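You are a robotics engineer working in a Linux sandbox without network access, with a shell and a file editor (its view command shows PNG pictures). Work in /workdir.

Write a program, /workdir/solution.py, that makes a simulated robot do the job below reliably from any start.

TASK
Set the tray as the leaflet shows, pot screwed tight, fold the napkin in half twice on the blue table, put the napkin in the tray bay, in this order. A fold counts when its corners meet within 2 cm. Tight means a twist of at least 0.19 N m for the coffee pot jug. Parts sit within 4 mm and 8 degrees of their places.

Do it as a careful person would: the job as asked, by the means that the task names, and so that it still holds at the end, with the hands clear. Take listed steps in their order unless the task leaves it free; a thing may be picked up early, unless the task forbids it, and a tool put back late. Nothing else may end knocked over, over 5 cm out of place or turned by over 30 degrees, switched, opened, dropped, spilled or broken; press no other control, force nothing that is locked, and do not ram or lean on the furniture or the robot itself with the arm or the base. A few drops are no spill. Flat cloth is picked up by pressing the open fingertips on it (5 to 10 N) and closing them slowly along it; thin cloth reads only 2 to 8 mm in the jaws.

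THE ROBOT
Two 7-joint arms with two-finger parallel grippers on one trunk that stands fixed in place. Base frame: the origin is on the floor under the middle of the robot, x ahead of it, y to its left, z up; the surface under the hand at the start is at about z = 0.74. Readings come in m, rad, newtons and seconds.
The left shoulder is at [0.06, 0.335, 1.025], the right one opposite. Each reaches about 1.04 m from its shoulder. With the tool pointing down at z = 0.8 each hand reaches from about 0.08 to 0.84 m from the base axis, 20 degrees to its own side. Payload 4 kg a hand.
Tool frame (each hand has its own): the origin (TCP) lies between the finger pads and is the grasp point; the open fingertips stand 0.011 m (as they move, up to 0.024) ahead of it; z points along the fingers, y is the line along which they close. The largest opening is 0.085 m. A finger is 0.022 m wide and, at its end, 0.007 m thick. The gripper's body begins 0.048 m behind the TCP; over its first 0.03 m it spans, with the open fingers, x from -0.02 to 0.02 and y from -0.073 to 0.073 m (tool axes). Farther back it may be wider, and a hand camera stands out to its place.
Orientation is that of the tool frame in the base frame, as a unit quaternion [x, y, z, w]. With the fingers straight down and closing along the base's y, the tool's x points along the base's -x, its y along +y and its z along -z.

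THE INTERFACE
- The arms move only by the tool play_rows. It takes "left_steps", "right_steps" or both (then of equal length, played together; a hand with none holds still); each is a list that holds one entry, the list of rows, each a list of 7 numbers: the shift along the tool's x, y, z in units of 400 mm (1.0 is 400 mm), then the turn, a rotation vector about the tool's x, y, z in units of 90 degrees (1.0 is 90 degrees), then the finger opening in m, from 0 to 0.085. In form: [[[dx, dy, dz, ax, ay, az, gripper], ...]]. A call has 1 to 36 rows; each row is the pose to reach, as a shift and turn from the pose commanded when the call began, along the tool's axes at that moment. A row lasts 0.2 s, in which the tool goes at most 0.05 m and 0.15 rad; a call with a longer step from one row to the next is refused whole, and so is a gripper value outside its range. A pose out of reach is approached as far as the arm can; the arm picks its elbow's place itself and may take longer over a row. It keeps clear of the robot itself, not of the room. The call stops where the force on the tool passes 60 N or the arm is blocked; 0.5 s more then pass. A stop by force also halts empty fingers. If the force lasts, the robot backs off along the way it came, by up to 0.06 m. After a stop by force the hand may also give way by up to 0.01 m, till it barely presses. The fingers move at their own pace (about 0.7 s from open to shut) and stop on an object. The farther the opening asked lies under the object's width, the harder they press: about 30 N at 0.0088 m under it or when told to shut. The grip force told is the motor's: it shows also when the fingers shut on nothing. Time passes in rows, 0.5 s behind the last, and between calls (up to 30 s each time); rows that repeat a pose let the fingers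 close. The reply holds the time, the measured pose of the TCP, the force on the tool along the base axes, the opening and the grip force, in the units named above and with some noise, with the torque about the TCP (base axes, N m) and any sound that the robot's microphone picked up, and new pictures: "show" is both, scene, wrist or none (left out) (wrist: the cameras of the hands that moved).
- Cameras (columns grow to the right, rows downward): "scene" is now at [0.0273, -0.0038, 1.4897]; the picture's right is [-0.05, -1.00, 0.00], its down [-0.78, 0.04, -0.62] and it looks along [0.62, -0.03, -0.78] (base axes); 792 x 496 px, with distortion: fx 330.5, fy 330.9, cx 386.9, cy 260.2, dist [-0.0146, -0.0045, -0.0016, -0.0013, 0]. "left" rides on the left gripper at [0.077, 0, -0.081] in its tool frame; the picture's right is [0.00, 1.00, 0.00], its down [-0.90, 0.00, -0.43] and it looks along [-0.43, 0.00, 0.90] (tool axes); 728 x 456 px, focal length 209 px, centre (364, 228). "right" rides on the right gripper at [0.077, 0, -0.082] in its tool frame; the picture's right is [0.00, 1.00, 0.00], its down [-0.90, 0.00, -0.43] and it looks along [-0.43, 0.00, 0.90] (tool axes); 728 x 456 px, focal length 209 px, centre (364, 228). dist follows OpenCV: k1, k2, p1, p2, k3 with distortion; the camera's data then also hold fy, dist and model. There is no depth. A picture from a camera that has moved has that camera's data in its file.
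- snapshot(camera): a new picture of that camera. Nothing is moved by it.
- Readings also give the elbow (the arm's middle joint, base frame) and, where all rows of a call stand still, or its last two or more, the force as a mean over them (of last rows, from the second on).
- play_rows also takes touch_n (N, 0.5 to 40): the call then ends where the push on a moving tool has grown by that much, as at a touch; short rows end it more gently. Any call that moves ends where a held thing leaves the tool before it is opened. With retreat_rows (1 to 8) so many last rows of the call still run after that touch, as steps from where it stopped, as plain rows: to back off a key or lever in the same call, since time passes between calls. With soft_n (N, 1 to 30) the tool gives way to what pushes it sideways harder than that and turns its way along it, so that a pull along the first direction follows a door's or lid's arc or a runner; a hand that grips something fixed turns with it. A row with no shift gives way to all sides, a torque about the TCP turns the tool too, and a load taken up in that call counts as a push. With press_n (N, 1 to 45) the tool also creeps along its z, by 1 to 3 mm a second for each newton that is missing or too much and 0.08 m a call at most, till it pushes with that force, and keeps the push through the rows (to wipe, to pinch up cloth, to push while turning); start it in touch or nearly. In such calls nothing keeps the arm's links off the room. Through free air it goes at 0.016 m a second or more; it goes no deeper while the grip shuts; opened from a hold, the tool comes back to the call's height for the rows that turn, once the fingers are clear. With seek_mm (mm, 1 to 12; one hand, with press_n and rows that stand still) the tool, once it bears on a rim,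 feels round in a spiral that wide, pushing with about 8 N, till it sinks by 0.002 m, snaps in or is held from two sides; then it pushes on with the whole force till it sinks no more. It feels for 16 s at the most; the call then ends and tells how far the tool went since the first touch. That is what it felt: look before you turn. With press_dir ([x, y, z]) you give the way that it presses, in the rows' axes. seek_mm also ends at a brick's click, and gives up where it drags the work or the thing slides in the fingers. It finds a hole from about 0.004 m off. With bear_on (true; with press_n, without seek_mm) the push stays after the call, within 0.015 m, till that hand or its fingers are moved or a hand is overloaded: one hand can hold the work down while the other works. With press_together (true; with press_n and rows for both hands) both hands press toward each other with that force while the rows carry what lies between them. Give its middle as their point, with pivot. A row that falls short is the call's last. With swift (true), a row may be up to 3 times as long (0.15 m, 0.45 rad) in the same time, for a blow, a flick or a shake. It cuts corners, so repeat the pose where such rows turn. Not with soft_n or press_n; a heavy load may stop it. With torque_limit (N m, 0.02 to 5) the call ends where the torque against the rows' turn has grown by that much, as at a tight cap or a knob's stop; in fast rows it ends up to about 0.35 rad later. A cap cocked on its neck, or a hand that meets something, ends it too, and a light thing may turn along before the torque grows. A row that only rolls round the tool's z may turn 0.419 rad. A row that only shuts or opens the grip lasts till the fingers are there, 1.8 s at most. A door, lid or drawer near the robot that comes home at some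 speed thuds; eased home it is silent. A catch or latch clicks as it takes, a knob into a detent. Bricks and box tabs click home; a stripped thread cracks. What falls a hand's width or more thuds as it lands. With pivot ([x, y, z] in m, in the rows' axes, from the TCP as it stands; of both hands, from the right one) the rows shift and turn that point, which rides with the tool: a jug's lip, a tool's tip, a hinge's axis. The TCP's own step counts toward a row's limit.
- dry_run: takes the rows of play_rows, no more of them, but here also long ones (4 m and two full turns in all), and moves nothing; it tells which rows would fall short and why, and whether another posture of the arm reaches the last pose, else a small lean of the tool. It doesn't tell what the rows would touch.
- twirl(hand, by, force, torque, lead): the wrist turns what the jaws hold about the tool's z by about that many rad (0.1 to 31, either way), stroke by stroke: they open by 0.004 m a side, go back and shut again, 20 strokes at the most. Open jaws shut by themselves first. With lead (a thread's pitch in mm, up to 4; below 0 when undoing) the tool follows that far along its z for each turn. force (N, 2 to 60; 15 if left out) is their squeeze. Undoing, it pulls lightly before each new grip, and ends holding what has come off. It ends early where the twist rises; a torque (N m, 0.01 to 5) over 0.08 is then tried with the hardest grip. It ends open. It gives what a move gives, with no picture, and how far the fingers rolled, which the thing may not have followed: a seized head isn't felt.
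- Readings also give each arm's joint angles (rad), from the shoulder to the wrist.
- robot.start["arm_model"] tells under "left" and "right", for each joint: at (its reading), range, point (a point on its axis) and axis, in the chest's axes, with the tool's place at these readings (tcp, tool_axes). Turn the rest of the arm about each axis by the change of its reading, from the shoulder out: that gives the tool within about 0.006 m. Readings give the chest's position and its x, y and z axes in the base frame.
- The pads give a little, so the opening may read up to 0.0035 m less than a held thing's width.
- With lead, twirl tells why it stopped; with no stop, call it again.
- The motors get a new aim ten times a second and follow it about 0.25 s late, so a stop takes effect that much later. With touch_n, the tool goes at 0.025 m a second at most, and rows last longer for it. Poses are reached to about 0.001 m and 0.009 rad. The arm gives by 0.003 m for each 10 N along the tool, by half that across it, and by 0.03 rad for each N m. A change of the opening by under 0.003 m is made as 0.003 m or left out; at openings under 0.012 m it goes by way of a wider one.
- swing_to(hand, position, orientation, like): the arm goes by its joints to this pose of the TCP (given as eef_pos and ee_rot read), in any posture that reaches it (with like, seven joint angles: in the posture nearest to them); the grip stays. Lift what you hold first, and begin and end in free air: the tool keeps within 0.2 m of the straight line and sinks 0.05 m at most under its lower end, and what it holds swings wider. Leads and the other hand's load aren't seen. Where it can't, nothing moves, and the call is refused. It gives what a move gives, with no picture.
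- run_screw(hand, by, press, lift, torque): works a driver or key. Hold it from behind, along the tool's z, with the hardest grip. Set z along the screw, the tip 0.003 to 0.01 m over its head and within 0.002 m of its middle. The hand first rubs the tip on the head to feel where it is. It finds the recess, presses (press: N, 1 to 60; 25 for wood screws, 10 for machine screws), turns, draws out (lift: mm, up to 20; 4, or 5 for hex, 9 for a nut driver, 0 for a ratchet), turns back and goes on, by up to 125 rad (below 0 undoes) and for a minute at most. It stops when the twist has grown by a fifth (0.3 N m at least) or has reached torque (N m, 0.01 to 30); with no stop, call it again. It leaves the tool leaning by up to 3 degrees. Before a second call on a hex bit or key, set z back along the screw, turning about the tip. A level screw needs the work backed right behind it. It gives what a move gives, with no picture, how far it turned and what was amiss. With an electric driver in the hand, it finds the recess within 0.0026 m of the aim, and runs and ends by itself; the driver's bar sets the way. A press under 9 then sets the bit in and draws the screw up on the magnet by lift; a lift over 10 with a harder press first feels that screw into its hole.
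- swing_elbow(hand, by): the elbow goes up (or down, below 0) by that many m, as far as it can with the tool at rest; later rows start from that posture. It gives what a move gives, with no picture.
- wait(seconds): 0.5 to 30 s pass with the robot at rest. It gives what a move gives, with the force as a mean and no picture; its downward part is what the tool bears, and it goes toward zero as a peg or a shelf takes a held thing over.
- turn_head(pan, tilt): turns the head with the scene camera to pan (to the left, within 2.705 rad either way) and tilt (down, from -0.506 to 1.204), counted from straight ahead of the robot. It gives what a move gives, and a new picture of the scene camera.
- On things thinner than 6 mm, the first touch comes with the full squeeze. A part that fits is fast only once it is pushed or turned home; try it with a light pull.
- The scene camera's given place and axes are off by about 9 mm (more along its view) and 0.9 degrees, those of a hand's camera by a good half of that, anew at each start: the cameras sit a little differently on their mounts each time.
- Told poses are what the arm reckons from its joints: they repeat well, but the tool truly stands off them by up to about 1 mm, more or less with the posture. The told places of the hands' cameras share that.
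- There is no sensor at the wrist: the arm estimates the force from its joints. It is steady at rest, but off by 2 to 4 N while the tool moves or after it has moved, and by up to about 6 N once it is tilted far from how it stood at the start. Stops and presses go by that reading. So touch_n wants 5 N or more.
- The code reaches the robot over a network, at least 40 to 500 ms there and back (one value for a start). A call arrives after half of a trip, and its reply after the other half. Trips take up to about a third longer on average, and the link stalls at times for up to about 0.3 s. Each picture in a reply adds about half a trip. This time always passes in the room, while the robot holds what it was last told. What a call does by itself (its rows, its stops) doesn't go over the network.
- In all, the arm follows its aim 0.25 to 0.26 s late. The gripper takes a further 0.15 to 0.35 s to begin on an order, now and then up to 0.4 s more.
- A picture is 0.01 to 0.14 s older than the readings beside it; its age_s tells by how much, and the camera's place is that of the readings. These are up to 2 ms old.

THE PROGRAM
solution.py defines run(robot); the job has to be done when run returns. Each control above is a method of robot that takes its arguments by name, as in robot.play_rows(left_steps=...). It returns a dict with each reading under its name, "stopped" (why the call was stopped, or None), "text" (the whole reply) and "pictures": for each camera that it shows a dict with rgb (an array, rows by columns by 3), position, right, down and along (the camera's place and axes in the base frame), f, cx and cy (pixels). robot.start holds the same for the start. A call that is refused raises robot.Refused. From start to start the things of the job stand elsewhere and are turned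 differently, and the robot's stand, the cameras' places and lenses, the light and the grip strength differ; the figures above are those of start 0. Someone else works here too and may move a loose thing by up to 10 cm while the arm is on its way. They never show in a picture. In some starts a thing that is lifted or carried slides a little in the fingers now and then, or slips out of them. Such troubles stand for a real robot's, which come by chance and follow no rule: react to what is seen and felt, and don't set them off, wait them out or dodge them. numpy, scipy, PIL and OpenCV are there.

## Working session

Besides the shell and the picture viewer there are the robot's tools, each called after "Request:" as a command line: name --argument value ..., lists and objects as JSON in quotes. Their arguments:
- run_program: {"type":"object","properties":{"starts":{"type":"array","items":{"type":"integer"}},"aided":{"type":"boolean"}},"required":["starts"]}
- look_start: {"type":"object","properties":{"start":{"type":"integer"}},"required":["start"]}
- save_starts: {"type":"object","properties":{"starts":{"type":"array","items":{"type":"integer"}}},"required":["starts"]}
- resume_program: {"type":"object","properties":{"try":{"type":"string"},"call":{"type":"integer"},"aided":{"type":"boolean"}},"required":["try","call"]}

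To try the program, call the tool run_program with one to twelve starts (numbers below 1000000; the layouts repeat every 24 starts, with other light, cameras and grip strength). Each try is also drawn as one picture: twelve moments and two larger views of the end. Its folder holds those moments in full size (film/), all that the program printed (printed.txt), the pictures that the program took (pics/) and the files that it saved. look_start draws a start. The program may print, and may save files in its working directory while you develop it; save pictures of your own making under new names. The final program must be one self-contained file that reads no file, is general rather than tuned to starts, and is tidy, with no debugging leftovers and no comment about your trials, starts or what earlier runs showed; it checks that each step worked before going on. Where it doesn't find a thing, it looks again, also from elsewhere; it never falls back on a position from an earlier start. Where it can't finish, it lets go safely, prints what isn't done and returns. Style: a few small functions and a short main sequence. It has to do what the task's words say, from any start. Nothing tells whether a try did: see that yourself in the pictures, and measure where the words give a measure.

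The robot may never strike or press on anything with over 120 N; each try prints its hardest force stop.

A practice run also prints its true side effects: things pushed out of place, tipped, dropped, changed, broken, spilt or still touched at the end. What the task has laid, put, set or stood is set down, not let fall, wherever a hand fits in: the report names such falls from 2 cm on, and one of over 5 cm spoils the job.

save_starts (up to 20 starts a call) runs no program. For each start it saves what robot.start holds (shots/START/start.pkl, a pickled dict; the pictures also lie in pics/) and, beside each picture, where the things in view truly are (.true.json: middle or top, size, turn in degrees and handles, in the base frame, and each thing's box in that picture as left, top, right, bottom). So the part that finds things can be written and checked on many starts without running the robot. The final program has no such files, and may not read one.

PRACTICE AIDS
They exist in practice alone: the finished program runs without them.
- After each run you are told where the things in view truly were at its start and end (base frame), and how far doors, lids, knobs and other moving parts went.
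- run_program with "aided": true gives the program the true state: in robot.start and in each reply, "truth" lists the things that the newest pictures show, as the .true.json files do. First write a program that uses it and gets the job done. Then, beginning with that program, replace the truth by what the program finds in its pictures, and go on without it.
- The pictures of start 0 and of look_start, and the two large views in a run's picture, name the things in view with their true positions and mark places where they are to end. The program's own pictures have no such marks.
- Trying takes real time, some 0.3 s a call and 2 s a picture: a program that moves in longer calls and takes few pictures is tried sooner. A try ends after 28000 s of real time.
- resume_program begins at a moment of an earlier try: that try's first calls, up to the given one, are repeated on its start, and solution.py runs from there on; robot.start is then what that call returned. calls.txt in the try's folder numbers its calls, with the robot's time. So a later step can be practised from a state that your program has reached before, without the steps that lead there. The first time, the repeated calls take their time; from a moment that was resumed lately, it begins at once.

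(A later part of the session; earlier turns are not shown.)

View /workdir/v/a.png

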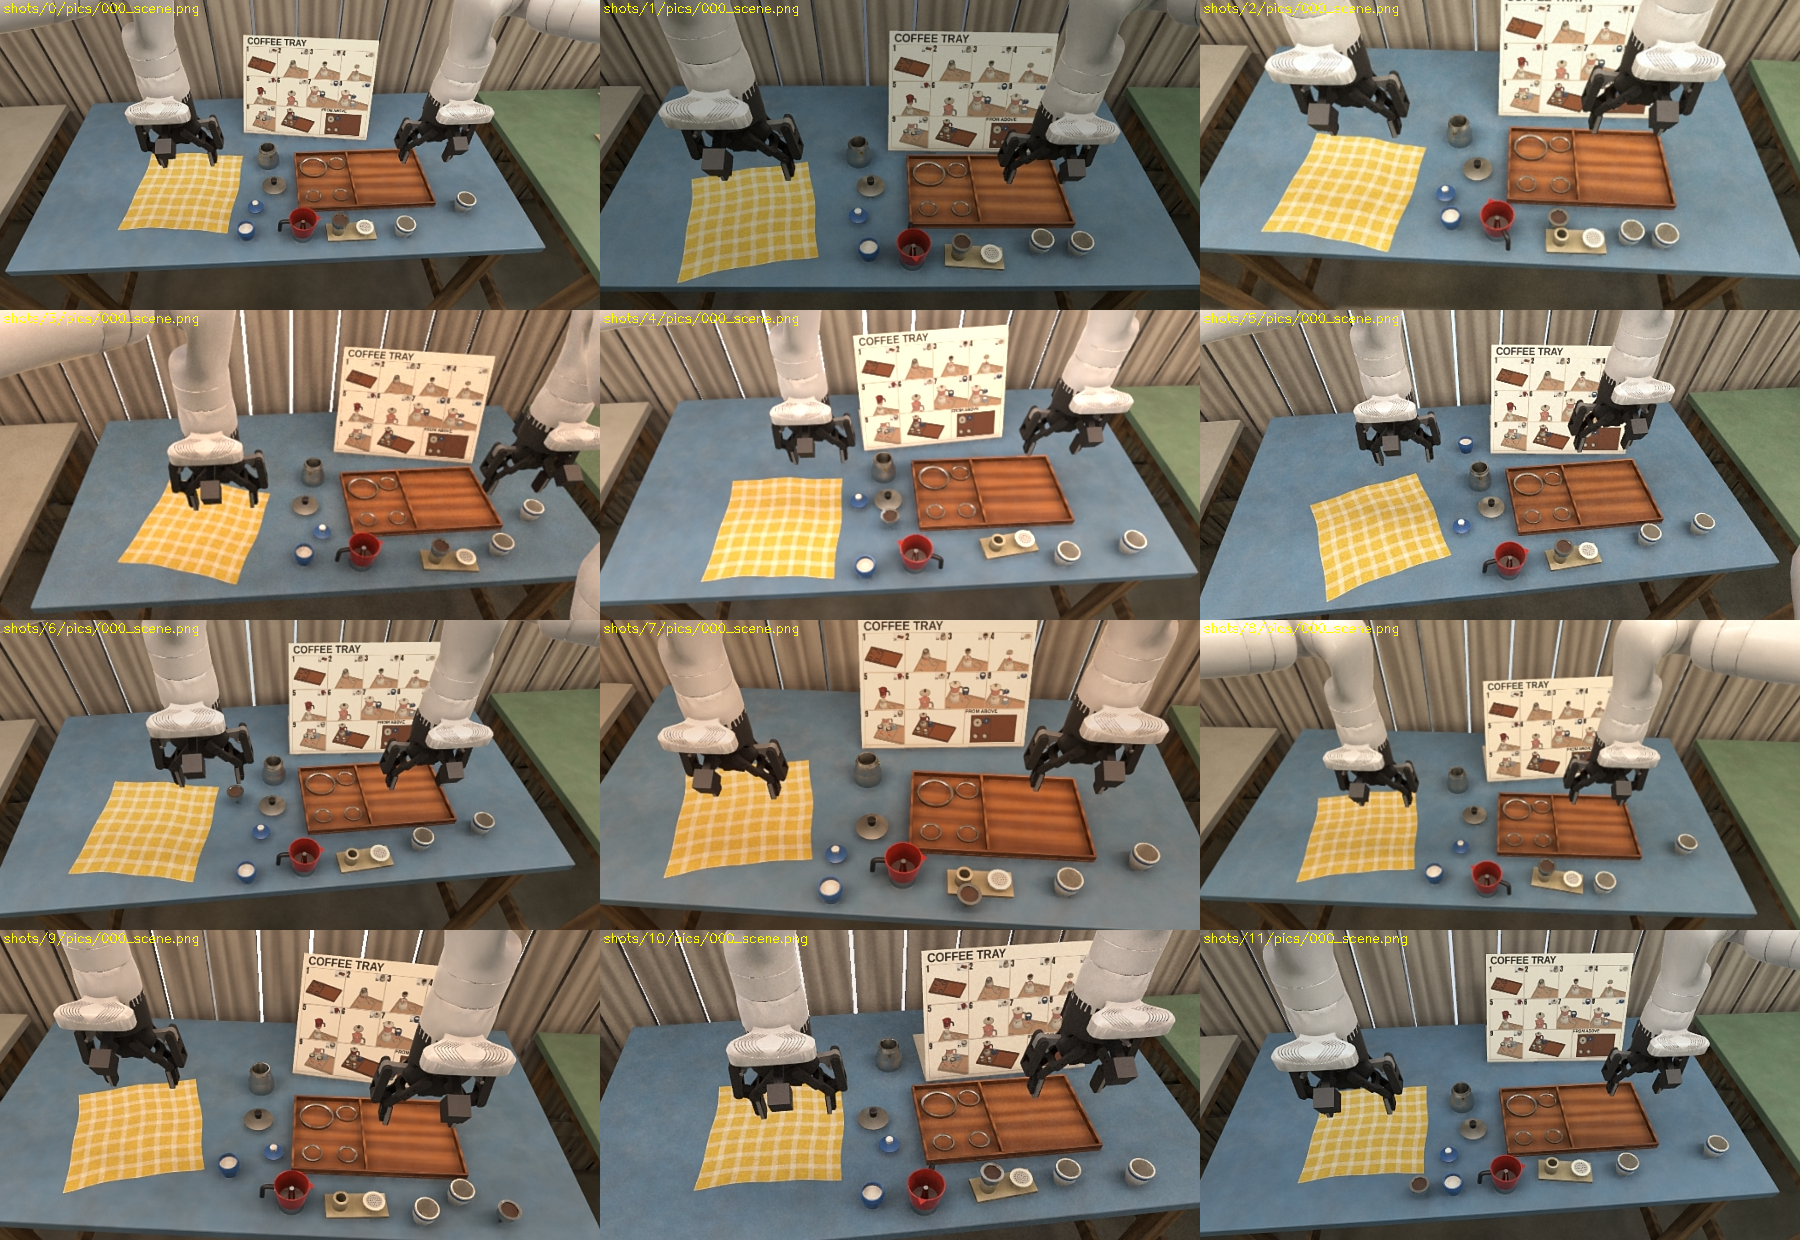

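View /workdir/v/b.png

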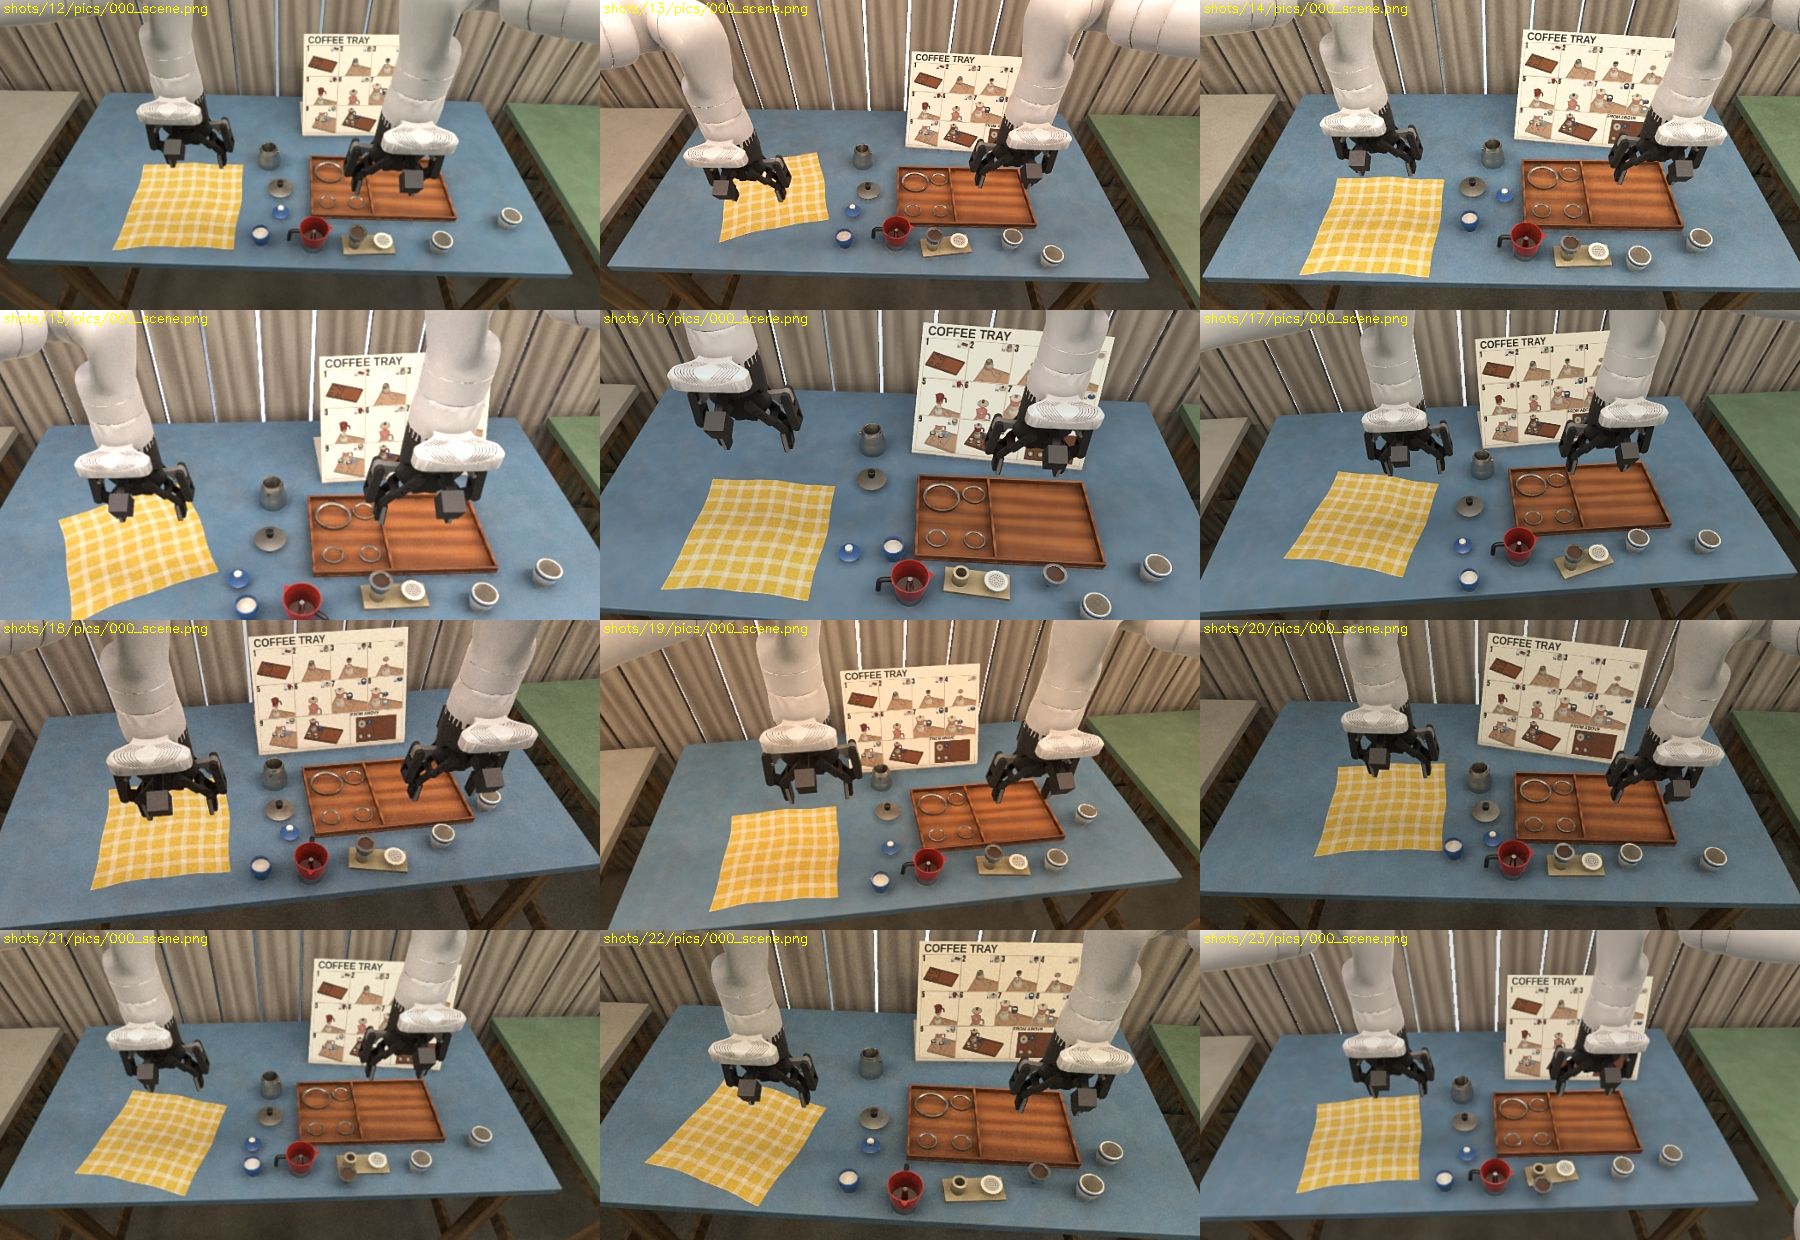

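View /workdir/v/c.png

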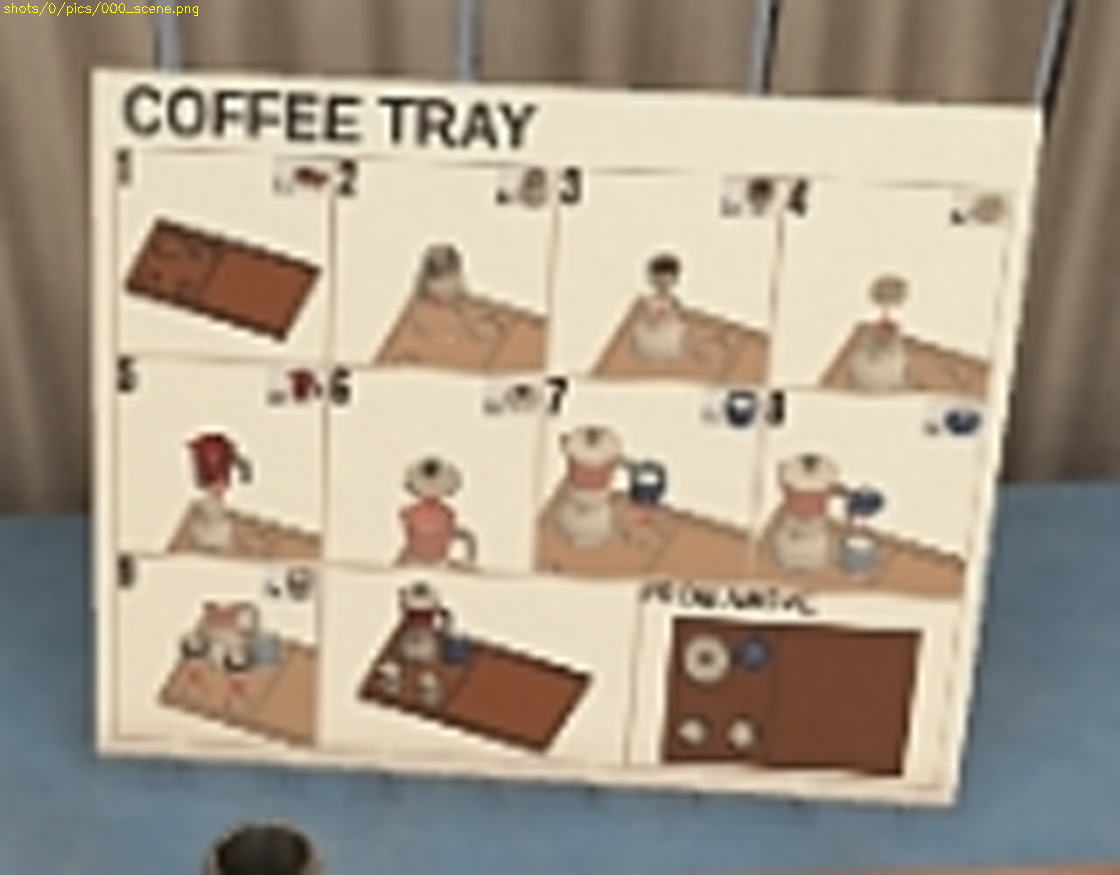

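```bash
cd /workdir; cat > dev/tab.py <<'E'
import json,collections,numpy as np
D=collections.defaultdict(list)
for s in range(40):
    seen={}
    for c in ['scene','right','left']:
        for t in json.load(open(f'shots/{s}/pics/000_{c}.true.json'))['things']:
            k=(t['name'],tuple(t.get('centre',t.get('top'))))
            seen[k]=t
    for (n,_),t in seen.items(): D[n].append((s,t))
for n,l in D.items():
    print('==',n)
    for s,t in l:
        if s<26: print(s,{k:v for k,v in t.items() if k not in('name','box','own_corners')})
E
python3 dev/tab.py > v/tab.txt; sed -e "s/'//g" v/tab.txt | cut -c1-170 | head -170
```

```text
== coffee pot boiler
0 {centre: [0.812, 0.027, 0.772], size: [0.071, 0.071, 0.064], yaw: -70.0, tilt: 0, foot_top_z: [0.74, 0.804]}
1 {centre: [0.785, 0.073, 0.772], size: [0.071, 0.071, 0.064], yaw: -69.0, tilt: 0, foot_top_z: [0.74, 0.804]}
2 {centre: [0.703, 0.123, 0.772], size: [0.071, 0.071, 0.064], yaw: -106.0, tilt: 0, foot_top_z: [0.74, 0.804]}
3 {centre: [0.829, -0.126, 0.772], size: [0.071, 0.071, 0.064], yaw: -115.0, tilt: 0, foot_top_z: [0.74, 0.804]}
4 {centre: [0.702, -0.025, 0.772], size: [0.071, 0.071, 0.064], yaw: -80.0, tilt: 0, foot_top_z: [0.74, 0.804]}
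5 {centre: [0.7, -0.075, 0.772], size: [0.071, 0.071, 0.064], yaw: -90.0, tilt: 0, foot_top_z: [0.74, 0.804]}
6 {centre: [0.769, -0.034, 0.772], size: [0.071, 0.071, 0.064], yaw: 70.0, tilt: 0, foot_top_z: [0.74, 0.804]}
7 {centre: [0.771, 0.101, 0.772], size: [0.071, 0.071, 0.064], yaw: 6.0, tilt: 0, foot_top_z: [0.74, 0.804]}
8 {centre: [0.826, 0.125, 0.772], size: [0.071, 0.071, 0.064], yaw: 18.0, tilt: 0, foot_top_z: [0.74, 0.804]}
9 {centre: [0.831, 0.083, 0.772], size: [0.071, 0.071, 0.064], yaw: 160.0, tilt: 0, foot_top_z: [0.74, 0.804]}
10 {centre: [0.891, -0.11, 0.772], size: [0.071, 0.071, 0.064], yaw: -92.0, tilt: 0, foot_top_z: [0.74, 0.804]}
11 {centre: [0.747, 0.003, 0.772], size: [0.071, 0.071, 0.064], yaw: -82.0, tilt: 0, foot_top_z: [0.74, 0.804]}
12 {centre: [0.815, 0.069, 0.772], size: [0.071, 0.071, 0.064], yaw: -1.0, tilt: 0, foot_top_z: [0.74, 0.804]}
13 {centre: [0.866, 0.107, 0.772], size: [0.071, 0.071, 0.064], yaw: -4.0, tilt: 0, foot_top_z: [0.74, 0.804]}
14 {centre: [0.797, 0.028, 0.772], size: [0.071, 0.071, 0.064], yaw: -178.0, tilt: 0, foot_top_z: [0.74, 0.804]}
15 {centre: [0.784, 0.03, 0.772], size: [0.071, 0.071, 0.064], yaw: -106.0, tilt: 0, foot_top_z: [0.74, 0.804]}
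16 {centre: [0.838, 0.112, 0.772], size: [0.071, 0.071, 0.064], yaw: 174.0, tilt: 0, foot_top_z: [0.74, 0.804]}
17 {centre: [0.795, -0.032, 0.772], size: [0.071, 0.071, 0.064], yaw: -10.0, tilt: 0, foot_top_z: [0.74, 0.804]}
18 {centre: [0.805, -0.078, 0.772], size: [0.071, 0.071, 0.064], yaw: -114.0, tilt: 0, foot_top_z: [0.74, 0.804]}
19 {centre: [0.836, -0.073, 0.772], size: [0.071, 0.071, 0.064], yaw: -102.0, tilt: 0, foot_top_z: [0.74, 0.804]}
20 {centre: [0.75, 0.039, 0.772], size: [0.071, 0.071, 0.064], yaw: 162.0, tilt: 0, foot_top_z: [0.74, 0.804]}
21 {centre: [0.763, 0.022, 0.772], size: [0.071, 0.071, 0.064], yaw: -16.0, tilt: 0, foot_top_z: [0.74, 0.804]}
22 {centre: [0.847, 0.101, 0.772], size: [0.071, 0.071, 0.064], yaw: -21.0, tilt: 0, foot_top_z: [0.74, 0.804]}
23 {centre: [0.787, 0.037, 0.772], size: [0.071, 0.071, 0.064], yaw: 13.0, tilt: 0, foot_top_z: [0.74, 0.804]}
24 {centre: [0.812, 0.027, 0.772], size: [0.071, 0.071, 0.064], yaw: -70.0, tilt: 0, foot_top_z: [0.74, 0.804]}
25 {centre: [0.785, 0.073, 0.772], size: [0.071, 0.071, 0.064], yaw: -69.0, tilt: 0, foot_top_z: [0.74, 0.804]}
== coffee funnel
0 {centre: [0.53, -0.155, 0.779], size: [0.046, 0.046, 0.049], yaw: -90.0, tilt: 0, foot_top_z: [0.754, 0.804]}
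1 {centre: [0.477, -0.16, 0.779], size: [0.046, 0.046, 0.049], yaw: -94.0, tilt: 0, foot_top_z: [0.754, 0.804]}
2 {centre: [0.445, -0.117, 0.765], size: [0.046, 0.046, 0.049], yaw: -4.0, tilt: 0, foot_top_z: [0.74, 0.789]}
3 {centre: [0.52, -0.388, 0.779], size: [0.046, 0.046, 0.049], yaw: -96.0, tilt: 0, foot_top_z: [0.754, 0.804]}
4 {centre: [0.523, -0.033, 0.765], size: [0.046, 0.046, 0.049], yaw: 0.0, tilt: 0, foot_top_z: [0.74, 0.789]}
5 {centre: [0.425, -0.244, 0.779], size: [0.046, 0.046, 0.049], yaw: -86.0, tilt: 0, foot_top_z: [0.754, 0.804]}
6 {centre: [0.68, 0.073, 0.765], size: [0.046, 0.046, 0.049], yaw: -24.0, tilt: 0, foot_top_z: [0.74, 0.789]}
7 {centre: [0.436, -0.121, 0.765], size: [0.046, 0.046, 0.049], yaw: -21.0, tilt: 0, foot_top_z: [0.74, 0.789]}
8 {centre: [0.487, -0.127, 0.779], size: [0.046, 0.046, 0.049], yaw: -99.0, tilt: 0, foot_top_z: [0.754, 0.804]}
9 {centre: [0.455, -0.442, 0.765], size: [0.046, 0.046, 0.049], yaw: -136.0, tilt: 0, foot_top_z: [0.74, 0.789]}
10 {centre: [0.482, -0.268, 0.779], size: [0.046, 0.046, 0.049], yaw: -85.0, tilt: 0, foot_top_z: [0.754, 0.804]}
11 {centre: [0.465, 0.107, 0.765], size: [0.046, 0.046, 0.049], yaw: -64.0, tilt: 0, foot_top_z: [0.74, 0.789]}
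12 {centre: [0.52, -0.163, 0.779], size: [0.046, 0.046, 0.049], yaw: -87.0, tilt: 0, foot_top_z: [0.754, 0.804]}
13 {centre: [0.534, -0.102, 0.779], size: [0.046, 0.046, 0.049], yaw: -82.0, tilt: 0, foot_top_z: [0.754, 0.804]}
14 {centre: [0.476, -0.153, 0.779], size: [0.046, 0.046, 0.049], yaw: -87.0, tilt: 0, foot_top_z: [0.754, 0.804]}
15 {centre: [0.501, -0.181, 0.779], size: [0.046, 0.046, 0.049], yaw: -89.0, tilt: 0, foot_top_z: [0.754, 0.804]}
16 {centre: [0.46, -0.275, 0.765], size: [0.046, 0.046, 0.049], yaw: -165.0, tilt: 0, foot_top_z: [0.74, 0.789]}
17 {centre: [0.462, -0.219, 0.779], size: [0.046, 0.046, 0.049], yaw: -74.0, tilt: 0, foot_top_z: [0.754, 0.804]}
18 {centre: [0.531, -0.25, 0.779], size: [0.046, 0.046, 0.049], yaw: -102.0, tilt: 0, foot_top_z: [0.754, 0.804]}
19 {centre: [0.496, -0.315, 0.779], size: [0.046, 0.046, 0.049], yaw: -97.0, tilt: 0, foot_top_z: [0.754, 0.804]}
20 {centre: [0.49, -0.157, 0.779], size: [0.046, 0.046, 0.049], yaw: -89.0, tilt: 0, foot_top_z: [0.754, 0.804]}
21 {centre: [0.44, -0.161, 0.765], size: [0.046, 0.046, 0.049], yaw: 176.0, tilt: 0, foot_top_z: [0.74, 0.789]}
22 {centre: [0.511, -0.285, 0.765], size: [0.046, 0.046, 0.049], yaw: 179.0, tilt: 0, foot_top_z: [0.74, 0.789]}
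23 {centre: [0.441, -0.157, 0.765], size: [0.046, 0.046, 0.049], yaw: 110.0, tilt: 0, foot_top_z: [0.74, 0.789]}
24 {centre: [0.53, -0.155, 0.779], size: [0.046, 0.046, 0.049], yaw: -90.0, tilt: 0, foot_top_z: [0.754, 0.804]}
25 {centre: [0.477, -0.16, 0.779], size: [0.046, 0.046, 0.049], yaw: -94.0, tilt: 0, foot_top_z: [0.754, 0.804]}
== filter gasket
0 {centre: [0.53, -0.225, 0.762], size: [0.046, 0.046, 0.006], yaw: -90.0, tilt: 0, foot_top_z: [0.759, 0.765]}
1 {centre: [0.472, -0.23, 0.762], size: [0.046, 0.046, 0.006], yaw: -94.0, tilt: 0, foot_top_z: [0.759, 0.765]}
2 {centre: [0.41, -0.194, 0.762], size: [0.046, 0.046, 0.006], yaw: -89.0, tilt: 0, foot_top_z: [0.759, 0.765]}
3 {centre: [0.512, -0.458, 0.762], size: [0.046, 0.046, 0.006], yaw: -96.0, tilt: 0, foot_top_z: [0.759, 0.765]}
4 {centre: [0.457, -0.351, 0.762], size: [0.046, 0.046, 0.006], yaw: -83.0, tilt: 0, foot_top_z: [0.759, 0.765]}
5 {centre: [0.43, -0.314, 0.762], size: [0.046, 0.046, 0.006], yaw: -86.0, tilt: 0, foot_top_z: [0.759, 0.765]}
6 {centre: [0.47, -0.267, 0.762], size: [0.046, 0.046, 0.006], yaw: -86.0, tilt: 0, foot_top_z: [0.759, 0.765]}
7 {centre: [0.486, -0.186, 0.762], size: [0.046, 0.046, 0.006], yaw: -90.0, tilt: 0, foot_top_z: [0.759, 0.765]}
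8 {centre: [0.476, -0.196, 0.762], size: [0.046, 0.046, 0.006], yaw: -99.0, tilt: 0, foot_top_z: [0.759, 0.765]}
9 {centre: [0.478, -0.179, 0.762], size: [0.046, 0.046, 0.006], yaw: -86.0, tilt: 0, foot_top_z: [0.759, 0.765]}
10 {centre: [0.488, -0.338, 0.762], size: [0.046, 0.046, 0.006], yaw: -85.0, tilt: 0, foot_top_z: [0.759, 0.765]}
11 {centre: [0.496, -0.275, 0.762], size: [0.046, 0.046, 0.006], yaw: -99.0, tilt: 0, foot_top_z: [0.759, 0.765]}
12 {centre: [0.524, -0.233, 0.762], size: [0.046, 0.046, 0.006], yaw: -87.0, tilt: 0, foot_top_z: [0.759, 0.765]}
13 {centre: [0.544, -0.171, 0.762], size: [0.046, 0.046, 0.006], yaw: -82.0, tilt: 0, foot_top_z: [0.759, 0.765]}
14 {centre: [0.479, -0.223, 0.762], size: [0.046, 0.046, 0.006], yaw: -87.0, tilt: 0, foot_top_z: [0.759, 0.765]}
15 {centre: [0.502, -0.251, 0.762], size: [0.046, 0.046, 0.006], yaw: -89.0, tilt: 0, foot_top_z: [0.759, 0.765]}
16 {centre: [0.452, -0.167, 0.762], size: [0.046, 0.046, 0.006], yaw: -95.0, tilt: 0, foot_top_z: [0.759, 0.765]}
17 {centre: [0.481, -0.286, 0.762], size: [0.046, 0.046, 0.006], yaw: -74.0, tilt: 0, foot_top_z: [0.759, 0.765]}
18 {centre: [0.516, -0.319, 0.762], size: [0.046, 0.046, 0.006], yaw: -102.0, tilt: 0, foot_top_z: [0.759, 0.765]}
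19 {centre: [0.487, -0.384, 0.762], size: [0.046, 0.046, 0.006], yaw: -97.0, tilt: 0, foot_top_z: [0.759, 0.765]}
20 {centre: [0.492, -0.227, 0.762], size: [0.046, 0.046, 0.006], yaw: -89.0, tilt: 0, foot_top_z: [0.759, 0.765]}
21 {centre: [0.491, -0.247, 0.762], size: [0.046, 0.046, 0.006], yaw: -90.0, tilt: 0, foot_top_z: [0.759, 0.765]}
22 {centre: [0.487, -0.187, 0.762], size: [0.046, 0.046, 0.006], yaw: -85.0, tilt: 0, foot_top_z: [0.759, 0.765]}
23 {centre: [0.502, -0.226, 0.762], size: [0.046, 0.046, 0.006], yaw: -83.0, tilt: 0, foot_top_z: [0.759, 0.765]}
24 {centre: [0.53, -0.225, 0.762], size: [0.046, 0.046, 0.006], yaw: -90.0, tilt: 0, foot_top_z: [0.759, 0.765]}
25 {centre: [0.472, -0.23, 0.762], size: [0.046, 0.046, 0.006], yaw: -94.0, tilt: 0, foot_top_z: [0.759, 0.765]}
== coffee pot lid
0 {centre: [0.706, 0.012, 0.757], size: [0.072, 0.072, 0.034], yaw: -91.0, tilt: 0, foot_top_z: [0.74, 0.774]}
1 {centre: [0.684, 0.039, 0.757], size: [0.072, 0.072, 0.034], yaw: -86.0, tilt: 0, foot_top_z: [0.74, 0.774]}
2 {centre: [0.6, 0.07, 0.757], size: [0.072, 0.072, 0.034], yaw: -90.0, tilt: 0, foot_top_z: [0.74, 0.774]}
3 {centre: [0.722, -0.093, 0.757], size: [0.072, 0.072, 0.034], yaw: -93.0, tilt: 0, foot_top_z: [0.74, 0.774]}
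4 {centre: [0.605, -0.033, 0.757], size: [0.072, 0.072, 0.034], yaw: -92.0, tilt: 0, foot_top_z: [0.74, 0.774]}
5 {centre: [0.603, -0.097, 0.757], size: [0.072, 0.072, 0.034], yaw: -91.0, tilt: 0, foot_top_z: [0.74, 0.774]}
6 {centre: [0.658, -0.022, 0.757], size: [0.072, 0.072, 0.034], yaw: -96.0, tilt: 0, foot_top_z: [0.74, 0.774]}
7 {centre: [0.616, 0.077, 0.757], size: [0.072, 0.072, 0.034], yaw: -95.0, tilt: 0, foot_top_z: [0.74, 0.774]}
8 {centre: [0.698, 0.064, 0.757], size: [0.072, 0.072, 0.034], yaw: -103.0, tilt: 0, foot_top_z: [0.74, 0.774]}
9 {centre: [0.708, 0.081, 0.757], size: [0.072, 0.072, 0.034], yaw: -99.0, tilt: 0, foot_top_z: [0.74, 0.774]}
10 {centre: [0.698, -0.054, 0.757], size: [0.072, 0.072, 0.034], yaw: -78.0, tilt: 0, foot_top_z: [0.74, 0.774]}
11 {centre: [0.65, -0.023, 0.757], size: [0.072, 0.072, 0.034], yaw: -89.0, tilt: 0, foot_top_z: [0.74, 0.774]}
12 {centre: [0.707, 0.031, 0.757], size: [0.072, 0.072, 0.034], yaw: -93.0, tilt: 0, foot_top_z: [0.74, 0.774]}
13 {centre: [0.736, 0.082, 0.757], size: [0.072, 0.072, 0.034], yaw: 8.0, tilt: 0, foot_top_z: [0.74, 0.774]}
14 {centre: [0.689, 0.08, 0.757], size: [0.072, 0.072, 0.034], yaw: -88.0, tilt: 0, foot_top_z: [0.74, 0.774]}
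15 {centre: [0.659, 0.035, 0.757], size: [0.072, 0.072, 0.034], yaw: -109.0, tilt: 0, foot_top_z: [0.74, 0.774]}
16 {centre: [0.724, 0.104, 0.757], size: [0.072, 0.072, 0.034], yaw: -95.0, tilt: 0, foot_top_z: [0.74, 0.774]}
17 {centre: [0.662, 0.009, 0.757], size: [0.072, 0.072, 0.034], yaw: 15.0, tilt: 0, foot_top_z: [0.74, 0.774]}
18 {centre: [0.7, -0.08, 0.757], size: [0.072, 0.072, 0.034], yaw: -90.0, tilt: 0, foot_top_z: [0.74, 0.774]}
19 {centre: [0.714, -0.078, 0.757], size: [0.072, 0.072, 0.034], yaw: -68.0, tilt: 0, foot_top_z: [0.74, 0.774]}
20 {centre: [0.65, 0.02, 0.757], size: [0.072, 0.072, 0.034], yaw: -90.0, tilt: 0, foot_top_z: [0.74, 0.774]}
21 {centre: [0.661, 0.025, 0.757], size: [0.072, 0.072, 0.034], yaw: -81.0, tilt: 0, foot_top_z: [0.74, 0.774]}
22 {centre: [0.672, 0.078, 0.757], size: [0.072, 0.072, 0.034], yaw: -112.0, tilt: 0, foot_top_z: [0.74, 0.774]}
23 {centre: [0.68, 0.029, 0.757], size: [0.072, 0.072, 0.034], yaw: -69.0, tilt: 0, foot_top_z: [0.74, 0.774]}
24 {centre: [0.706, 0.012, 0.757], size: [0.072, 0.072, 0.034], yaw: -91.0, tilt: 0, foot_top_z: [0.74, 0.774]}
25 {centre: [0.684, 0.039, 0.757], size: [0.072, 0.072, 0.034], yaw: -86.0, tilt: 0, foot_top_z: [0.74, 0.774]}
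== demitasse
0 {centre: [0.522, -0.329, 0.762], size: [0.049, 0.047, 0.044], yaw: 122.0, tilt: 0, foot_top_z: [0.74, 0.784]}
0 {centre: [0.596, -0.519, 0.762], size: [0.049, 0.047, 0.044], yaw: -87.0, tilt: 0, foot_top_z: [0.74, 0.784]}
1 {centre: [0.499, -0.344, 0.762], size: [0.049, 0.047, 0.044], yaw: -148.0, tilt: 0, foot_top_z: [0.74, 0.784]}
1 {centre: [0.492, -0.431, 0.762], size: [0.049, 0.047, 0.044], yaw: 122.0, tilt: 0, foot_top_z: [0.74, 0.784]}
2 {centre: [0.424, -0.275, 0.762], size: [0.049, 0.047, 0.044], yaw: -94.0, tilt: 0, foot_top_z: [0.74, 0.784]}
2 {centre: [0.419, -0.346, 0.762], size: [0.049, 0.047, 0.044], yaw: -2.0, tilt: 0, foot_top_z: [0.74, 0.784]}
3 {centre: [0.642, -0.683, 0.762], size: [0.049, 0.047, 0.044], yaw: 11.0, tilt: 0, foot_top_z: [0.74, 0.784]}
3 {centre: [0.537, -0.553, 0.762], size: [0.049, 0.047, 0.044], yaw: 161.0, tilt: 0, foot_top_z: [0.74, 0.784]}
4 {centre: [0.429, -0.601, 0.762], size: [0.049, 0.047, 0.044], yaw: 44.0, tilt: 0, foot_top_z: [0.74, 0.784]}
4 {centre: [0.407, -0.434, 0.762], size: [0.049, 0.047, 0.044], yaw: -42.0, tilt: 0, foot_top_z: [0.74, 0.784]}
5 {centre: [0.455, -0.478, 0.762], size: [0.049, 0.047, 0.044], yaw: -108.0, tilt: 0, foot_top_z: [0.74, 0.784]}
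5 {centre: [0.472, -0.629, 0.762], size: [0.049, 0.047, 0.044], yaw: 56.0, tilt: 0, foot_top_z: [0.74, 0.784]}
6 {centre: [0.497, -0.379, 0.762], size: [0.049, 0.047, 0.044], yaw: 135.0, tilt: 0, foot_top_z: [0.74, 0.784]}
6 {centre: [0.53, -0.546, 0.762], size: [0.049, 0.047, 0.044], yaw: 37.0, tilt: 0, foot_top_z: [0.74, 0.784]}
7 {centre: [0.485, -0.318, 0.762], size: [0.049, 0.047, 0.044], yaw: -1.0, tilt: 0, foot_top_z: [0.74, 0.784]}
7 {centre: [0.556, -0.485, 0.762], size: [0.049, 0.047, 0.044], yaw: -76.0, tilt: 0, foot_top_z: [0.74, 0.784]}
8 {centre: [0.464, -0.272, 0.762], size: [0.049, 0.047, 0.044], yaw: -2.0, tilt: 0, foot_top_z: [0.74, 0.784]}
8 {centre: [0.592, -0.517, 0.762], size: [0.049, 0.047, 0.044], yaw: 144.0, tilt: 0, foot_top_z: [0.74, 0.784]}
9 {centre: [0.455, -0.279, 0.762], size: [0.049, 0.047, 0.044], yaw: -72.0, tilt: 0, foot_top_z: [0.74, 0.784]}
9 {centre: [0.503, -0.361, 0.762], size: [0.049, 0.047, 0.044], yaw: -79.0, tilt: 0, foot_top_z: [0.74, 0.784]}
10 {centre: [0.488, -0.432, 0.762], size: [0.049, 0.047, 0.044], yaw: -109.0, tilt: 0, foot_top_z: [0.74, 0.784]}
10 {centre: [0.472, -0.583, 0.762], size: [0.049, 0.047, 0.044], yaw: 137.0, tilt: 0, foot_top_z: [0.74, 0.784]}
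11 {centre: [0.493, -0.385, 0.762], size: [0.049, 0.047, 0.044], yaw: -155.0, tilt: 0, foot_top_z: [0.74, 0.784]}
11 {centre: [0.529, -0.627, 0.762], size: [0.049, 0.047, 0.044], yaw: -150.0, tilt: 0, foot_top_z: [0.74, 0.784]}
12 {centre: [0.519, -0.374, 0.762], size: [0.049, 0.047, 0.044], yaw: -121.0, tilt: 0, foot_top_z: [0.74, 0.784]}
12 {centre: [0.6, -0.577, 0.762], size: [0.049, 0.047, 0.044], yaw: -132.0, tilt: 0, foot_top_z: [0.74, 0.784]}
13 {centre: [0.548, -0.308, 0.762], size: [0.049, 0.047, 0.044], yaw: -48.0, tilt: 0, foot_top_z: [0.74, 0.784]}
13 {centre: [0.496, -0.399, 0.762], size: [0.049, 0.047, 0.044], yaw: 75.0, tilt: 0, foot_top_z: [0.74, 0.784]}
14 {centre: [0.458, -0.308, 0.762], size: [0.049, 0.047, 0.044], yaw: -169.0, tilt: 0, foot_top_z: [0.74, 0.784]}
14 {centre: [0.508, -0.46, 0.762], size: [0.049, 0.047, 0.044], yaw: -160.0, tilt: 0, foot_top_z: [0.74, 0.784]}
15 {centre: [0.533, -0.533, 0.762], size: [0.049, 0.047, 0.044], yaw: 132.0, tilt: 0, foot_top_z: [0.74, 0.784]}
15 {centre: [0.479, -0.383, 0.762], size: [0.049, 0.047, 0.044], yaw: 18.0, tilt: 0, foot_top_z: [0.74, 0.784]}
16 {centre: [0.402, -0.344, 0.762], size: [0.049, 0.047, 0.044], yaw: 92.0, tilt: 0, foot_top_z: [0.74, 0.784]}
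16 {centre: [0.496, -0.484, 0.762], size: [0.049, 0.047, 0.044], yaw: -60.0, tilt: 0, foot_top_z: [0.74, 0.784]}
17 {centre: [0.504, -0.384, 0.762], size: [0.049, 0.047, 0.044], yaw: 94.0, tilt: 0, foot_top_z: [0.74, 0.784]}
17 {centre: [0.489, -0.55, 0.762], size: [0.049, 0.047, 0.044], yaw: -30.0, tilt: 0, foot_top_z: [0.74, 0.784]}
18 {centre: [0.554, -0.439, 0.762], size: [0.049, 0.047, 0.044], yaw: 45.0, tilt: 0, foot_top_z: [0.74, 0.784]}
18 {centre: [0.651, -0.594, 0.762], size: [0.049, 0.047, 0.044], yaw: 28.0, tilt: 0, foot_top_z: [0.74, 0.784]}
19 {centre: [0.477, -0.476, 0.762], size: [0.049, 0.047, 0.044], yaw: 150.0, tilt: 0, foot_top_z: [0.74, 0.784]}
19 {centre: [0.616, -0.626, 0.762], size: [0.049, 0.047, 0.044], yaw: 51.0, tilt: 0, foot_top_z: [0.74, 0.784]}
20 {centre: [0.506, -0.314, 0.762], size: [0.049, 0.047, 0.044], yaw: 165.0, tilt: 0, foot_top_z: [0.74, 0.784]}
20 {centre: [0.5, -0.506, 0.762], size: [0.049, 0.047, 0.044], yaw: -23.0, tilt: 0, foot_top_z: [0.74, 0.784]}
21 {centre: [0.48, -0.35, 0.762], size: [0.049, 0.047, 0.044], yaw: -104.0, tilt: 0, foot_top_z: [0.74, 0.784]}
21 {centre: [0.55, -0.528, 0.762], size: [0.049, 0.047, 0.044], yaw: 82.0, tilt: 0, foot_top_z: [0.74, 0.784]}
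22 {centre: [0.58, -0.457, 0.762], size: [0.049, 0.047, 0.044], yaw: -18.0, tilt: 0, foot_top_z: [0.74, 0.784]}
22 {centre: [0.489, -0.391, 0.762], size: [0.049, 0.047, 0.044], yaw: 68.0, tilt: 0, foot_top_z: [0.74, 0.784]}
23 {centre: [0.494, -0.367, 0.762], size: [0.049, 0.047, 0.044], yaw: -76.0, tilt: 0, foot_top_z: [0.74, 0.784]}
23 {centre: [0.526, -0.503, 0.762], size: [0.049, 0.047, 0.044], yaw: 73.0, tilt: 0, foot_top_z: [0.74, 0.784]}
24 {centre: [0.522, -0.329, 0.762], size: [0.049, 0.047, 0.044], yaw: 122.0, tilt: 0, foot_top_z: [0.74, 0.784]}
24 {centre: [0.596, -0.519, 0.762], size: [0.049, 0.047, 0.044], yaw: -87.0, tilt: 0, foot_top_z: [0.74, 0.784]}
25 {centre: [0.499, -0.344, 0.762], size: [0.049, 0.047, 0.044], yaw: -148.0, tilt: 0, foot_top_z: [0.74, 0.784]}
25 {centre: [0.492, -0.431, 0.762], size: [0.049, 0.047, 0.044], yaw: 122.0, tilt: 0, foot_top_z: [0.74, 0.784]}
== blue sugar bowl
0 {centre: [0.537, 0.089, 0.758], size: [0.05, 0.05, 0.036], yaw: -120.0, tilt: 0, foot_top_z: [0.74, 0.776]}
1 {centre: [0.485, 0.039, 0.758], size: [0.05, 0.05, 0.036], yaw: -88.0, tilt: 0, foot_top_z: [0.74, 0.776]}
2 {centre: [0.447, 0.119, 0.758], size: [0.05, 0.05, 0.036], yaw: -54.0, tilt: 0, foot_top_z: [0.74, 0.776]}
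3 {centre: [0.548, -0.074, 0.758], size: [0.05, 0.05, 0.036], yaw: -85.0, tilt: 0, foot_top_z: [0.74, 0.776]}
4 {centre: [0.402, 0.029, 0.758], size: [0.05, 0.05, 0.036], yaw: -92.0, tilt: 0, foot_top_z: [0.74, 0.776]}
5 {centre: [0.847, -0.047, 0.758], size: [0.05, 0.05, 0.036], yaw: 162.0, tilt: 0, foot_top_z: [0.74, 0.776]}
6 {centre: [0.449, 0.052, 0.758], size: [0.05, 0.05, 0.036], yaw: -5.0, tilt: 0, foot_top_z: [0.74, 0.776]}
7 {centre: [0.444, 0.143, 0.758], size: [0.05, 0.05, 0.036], yaw: 109.0, tilt: 0, foot_top_z: [0.74, 0.776]}
```

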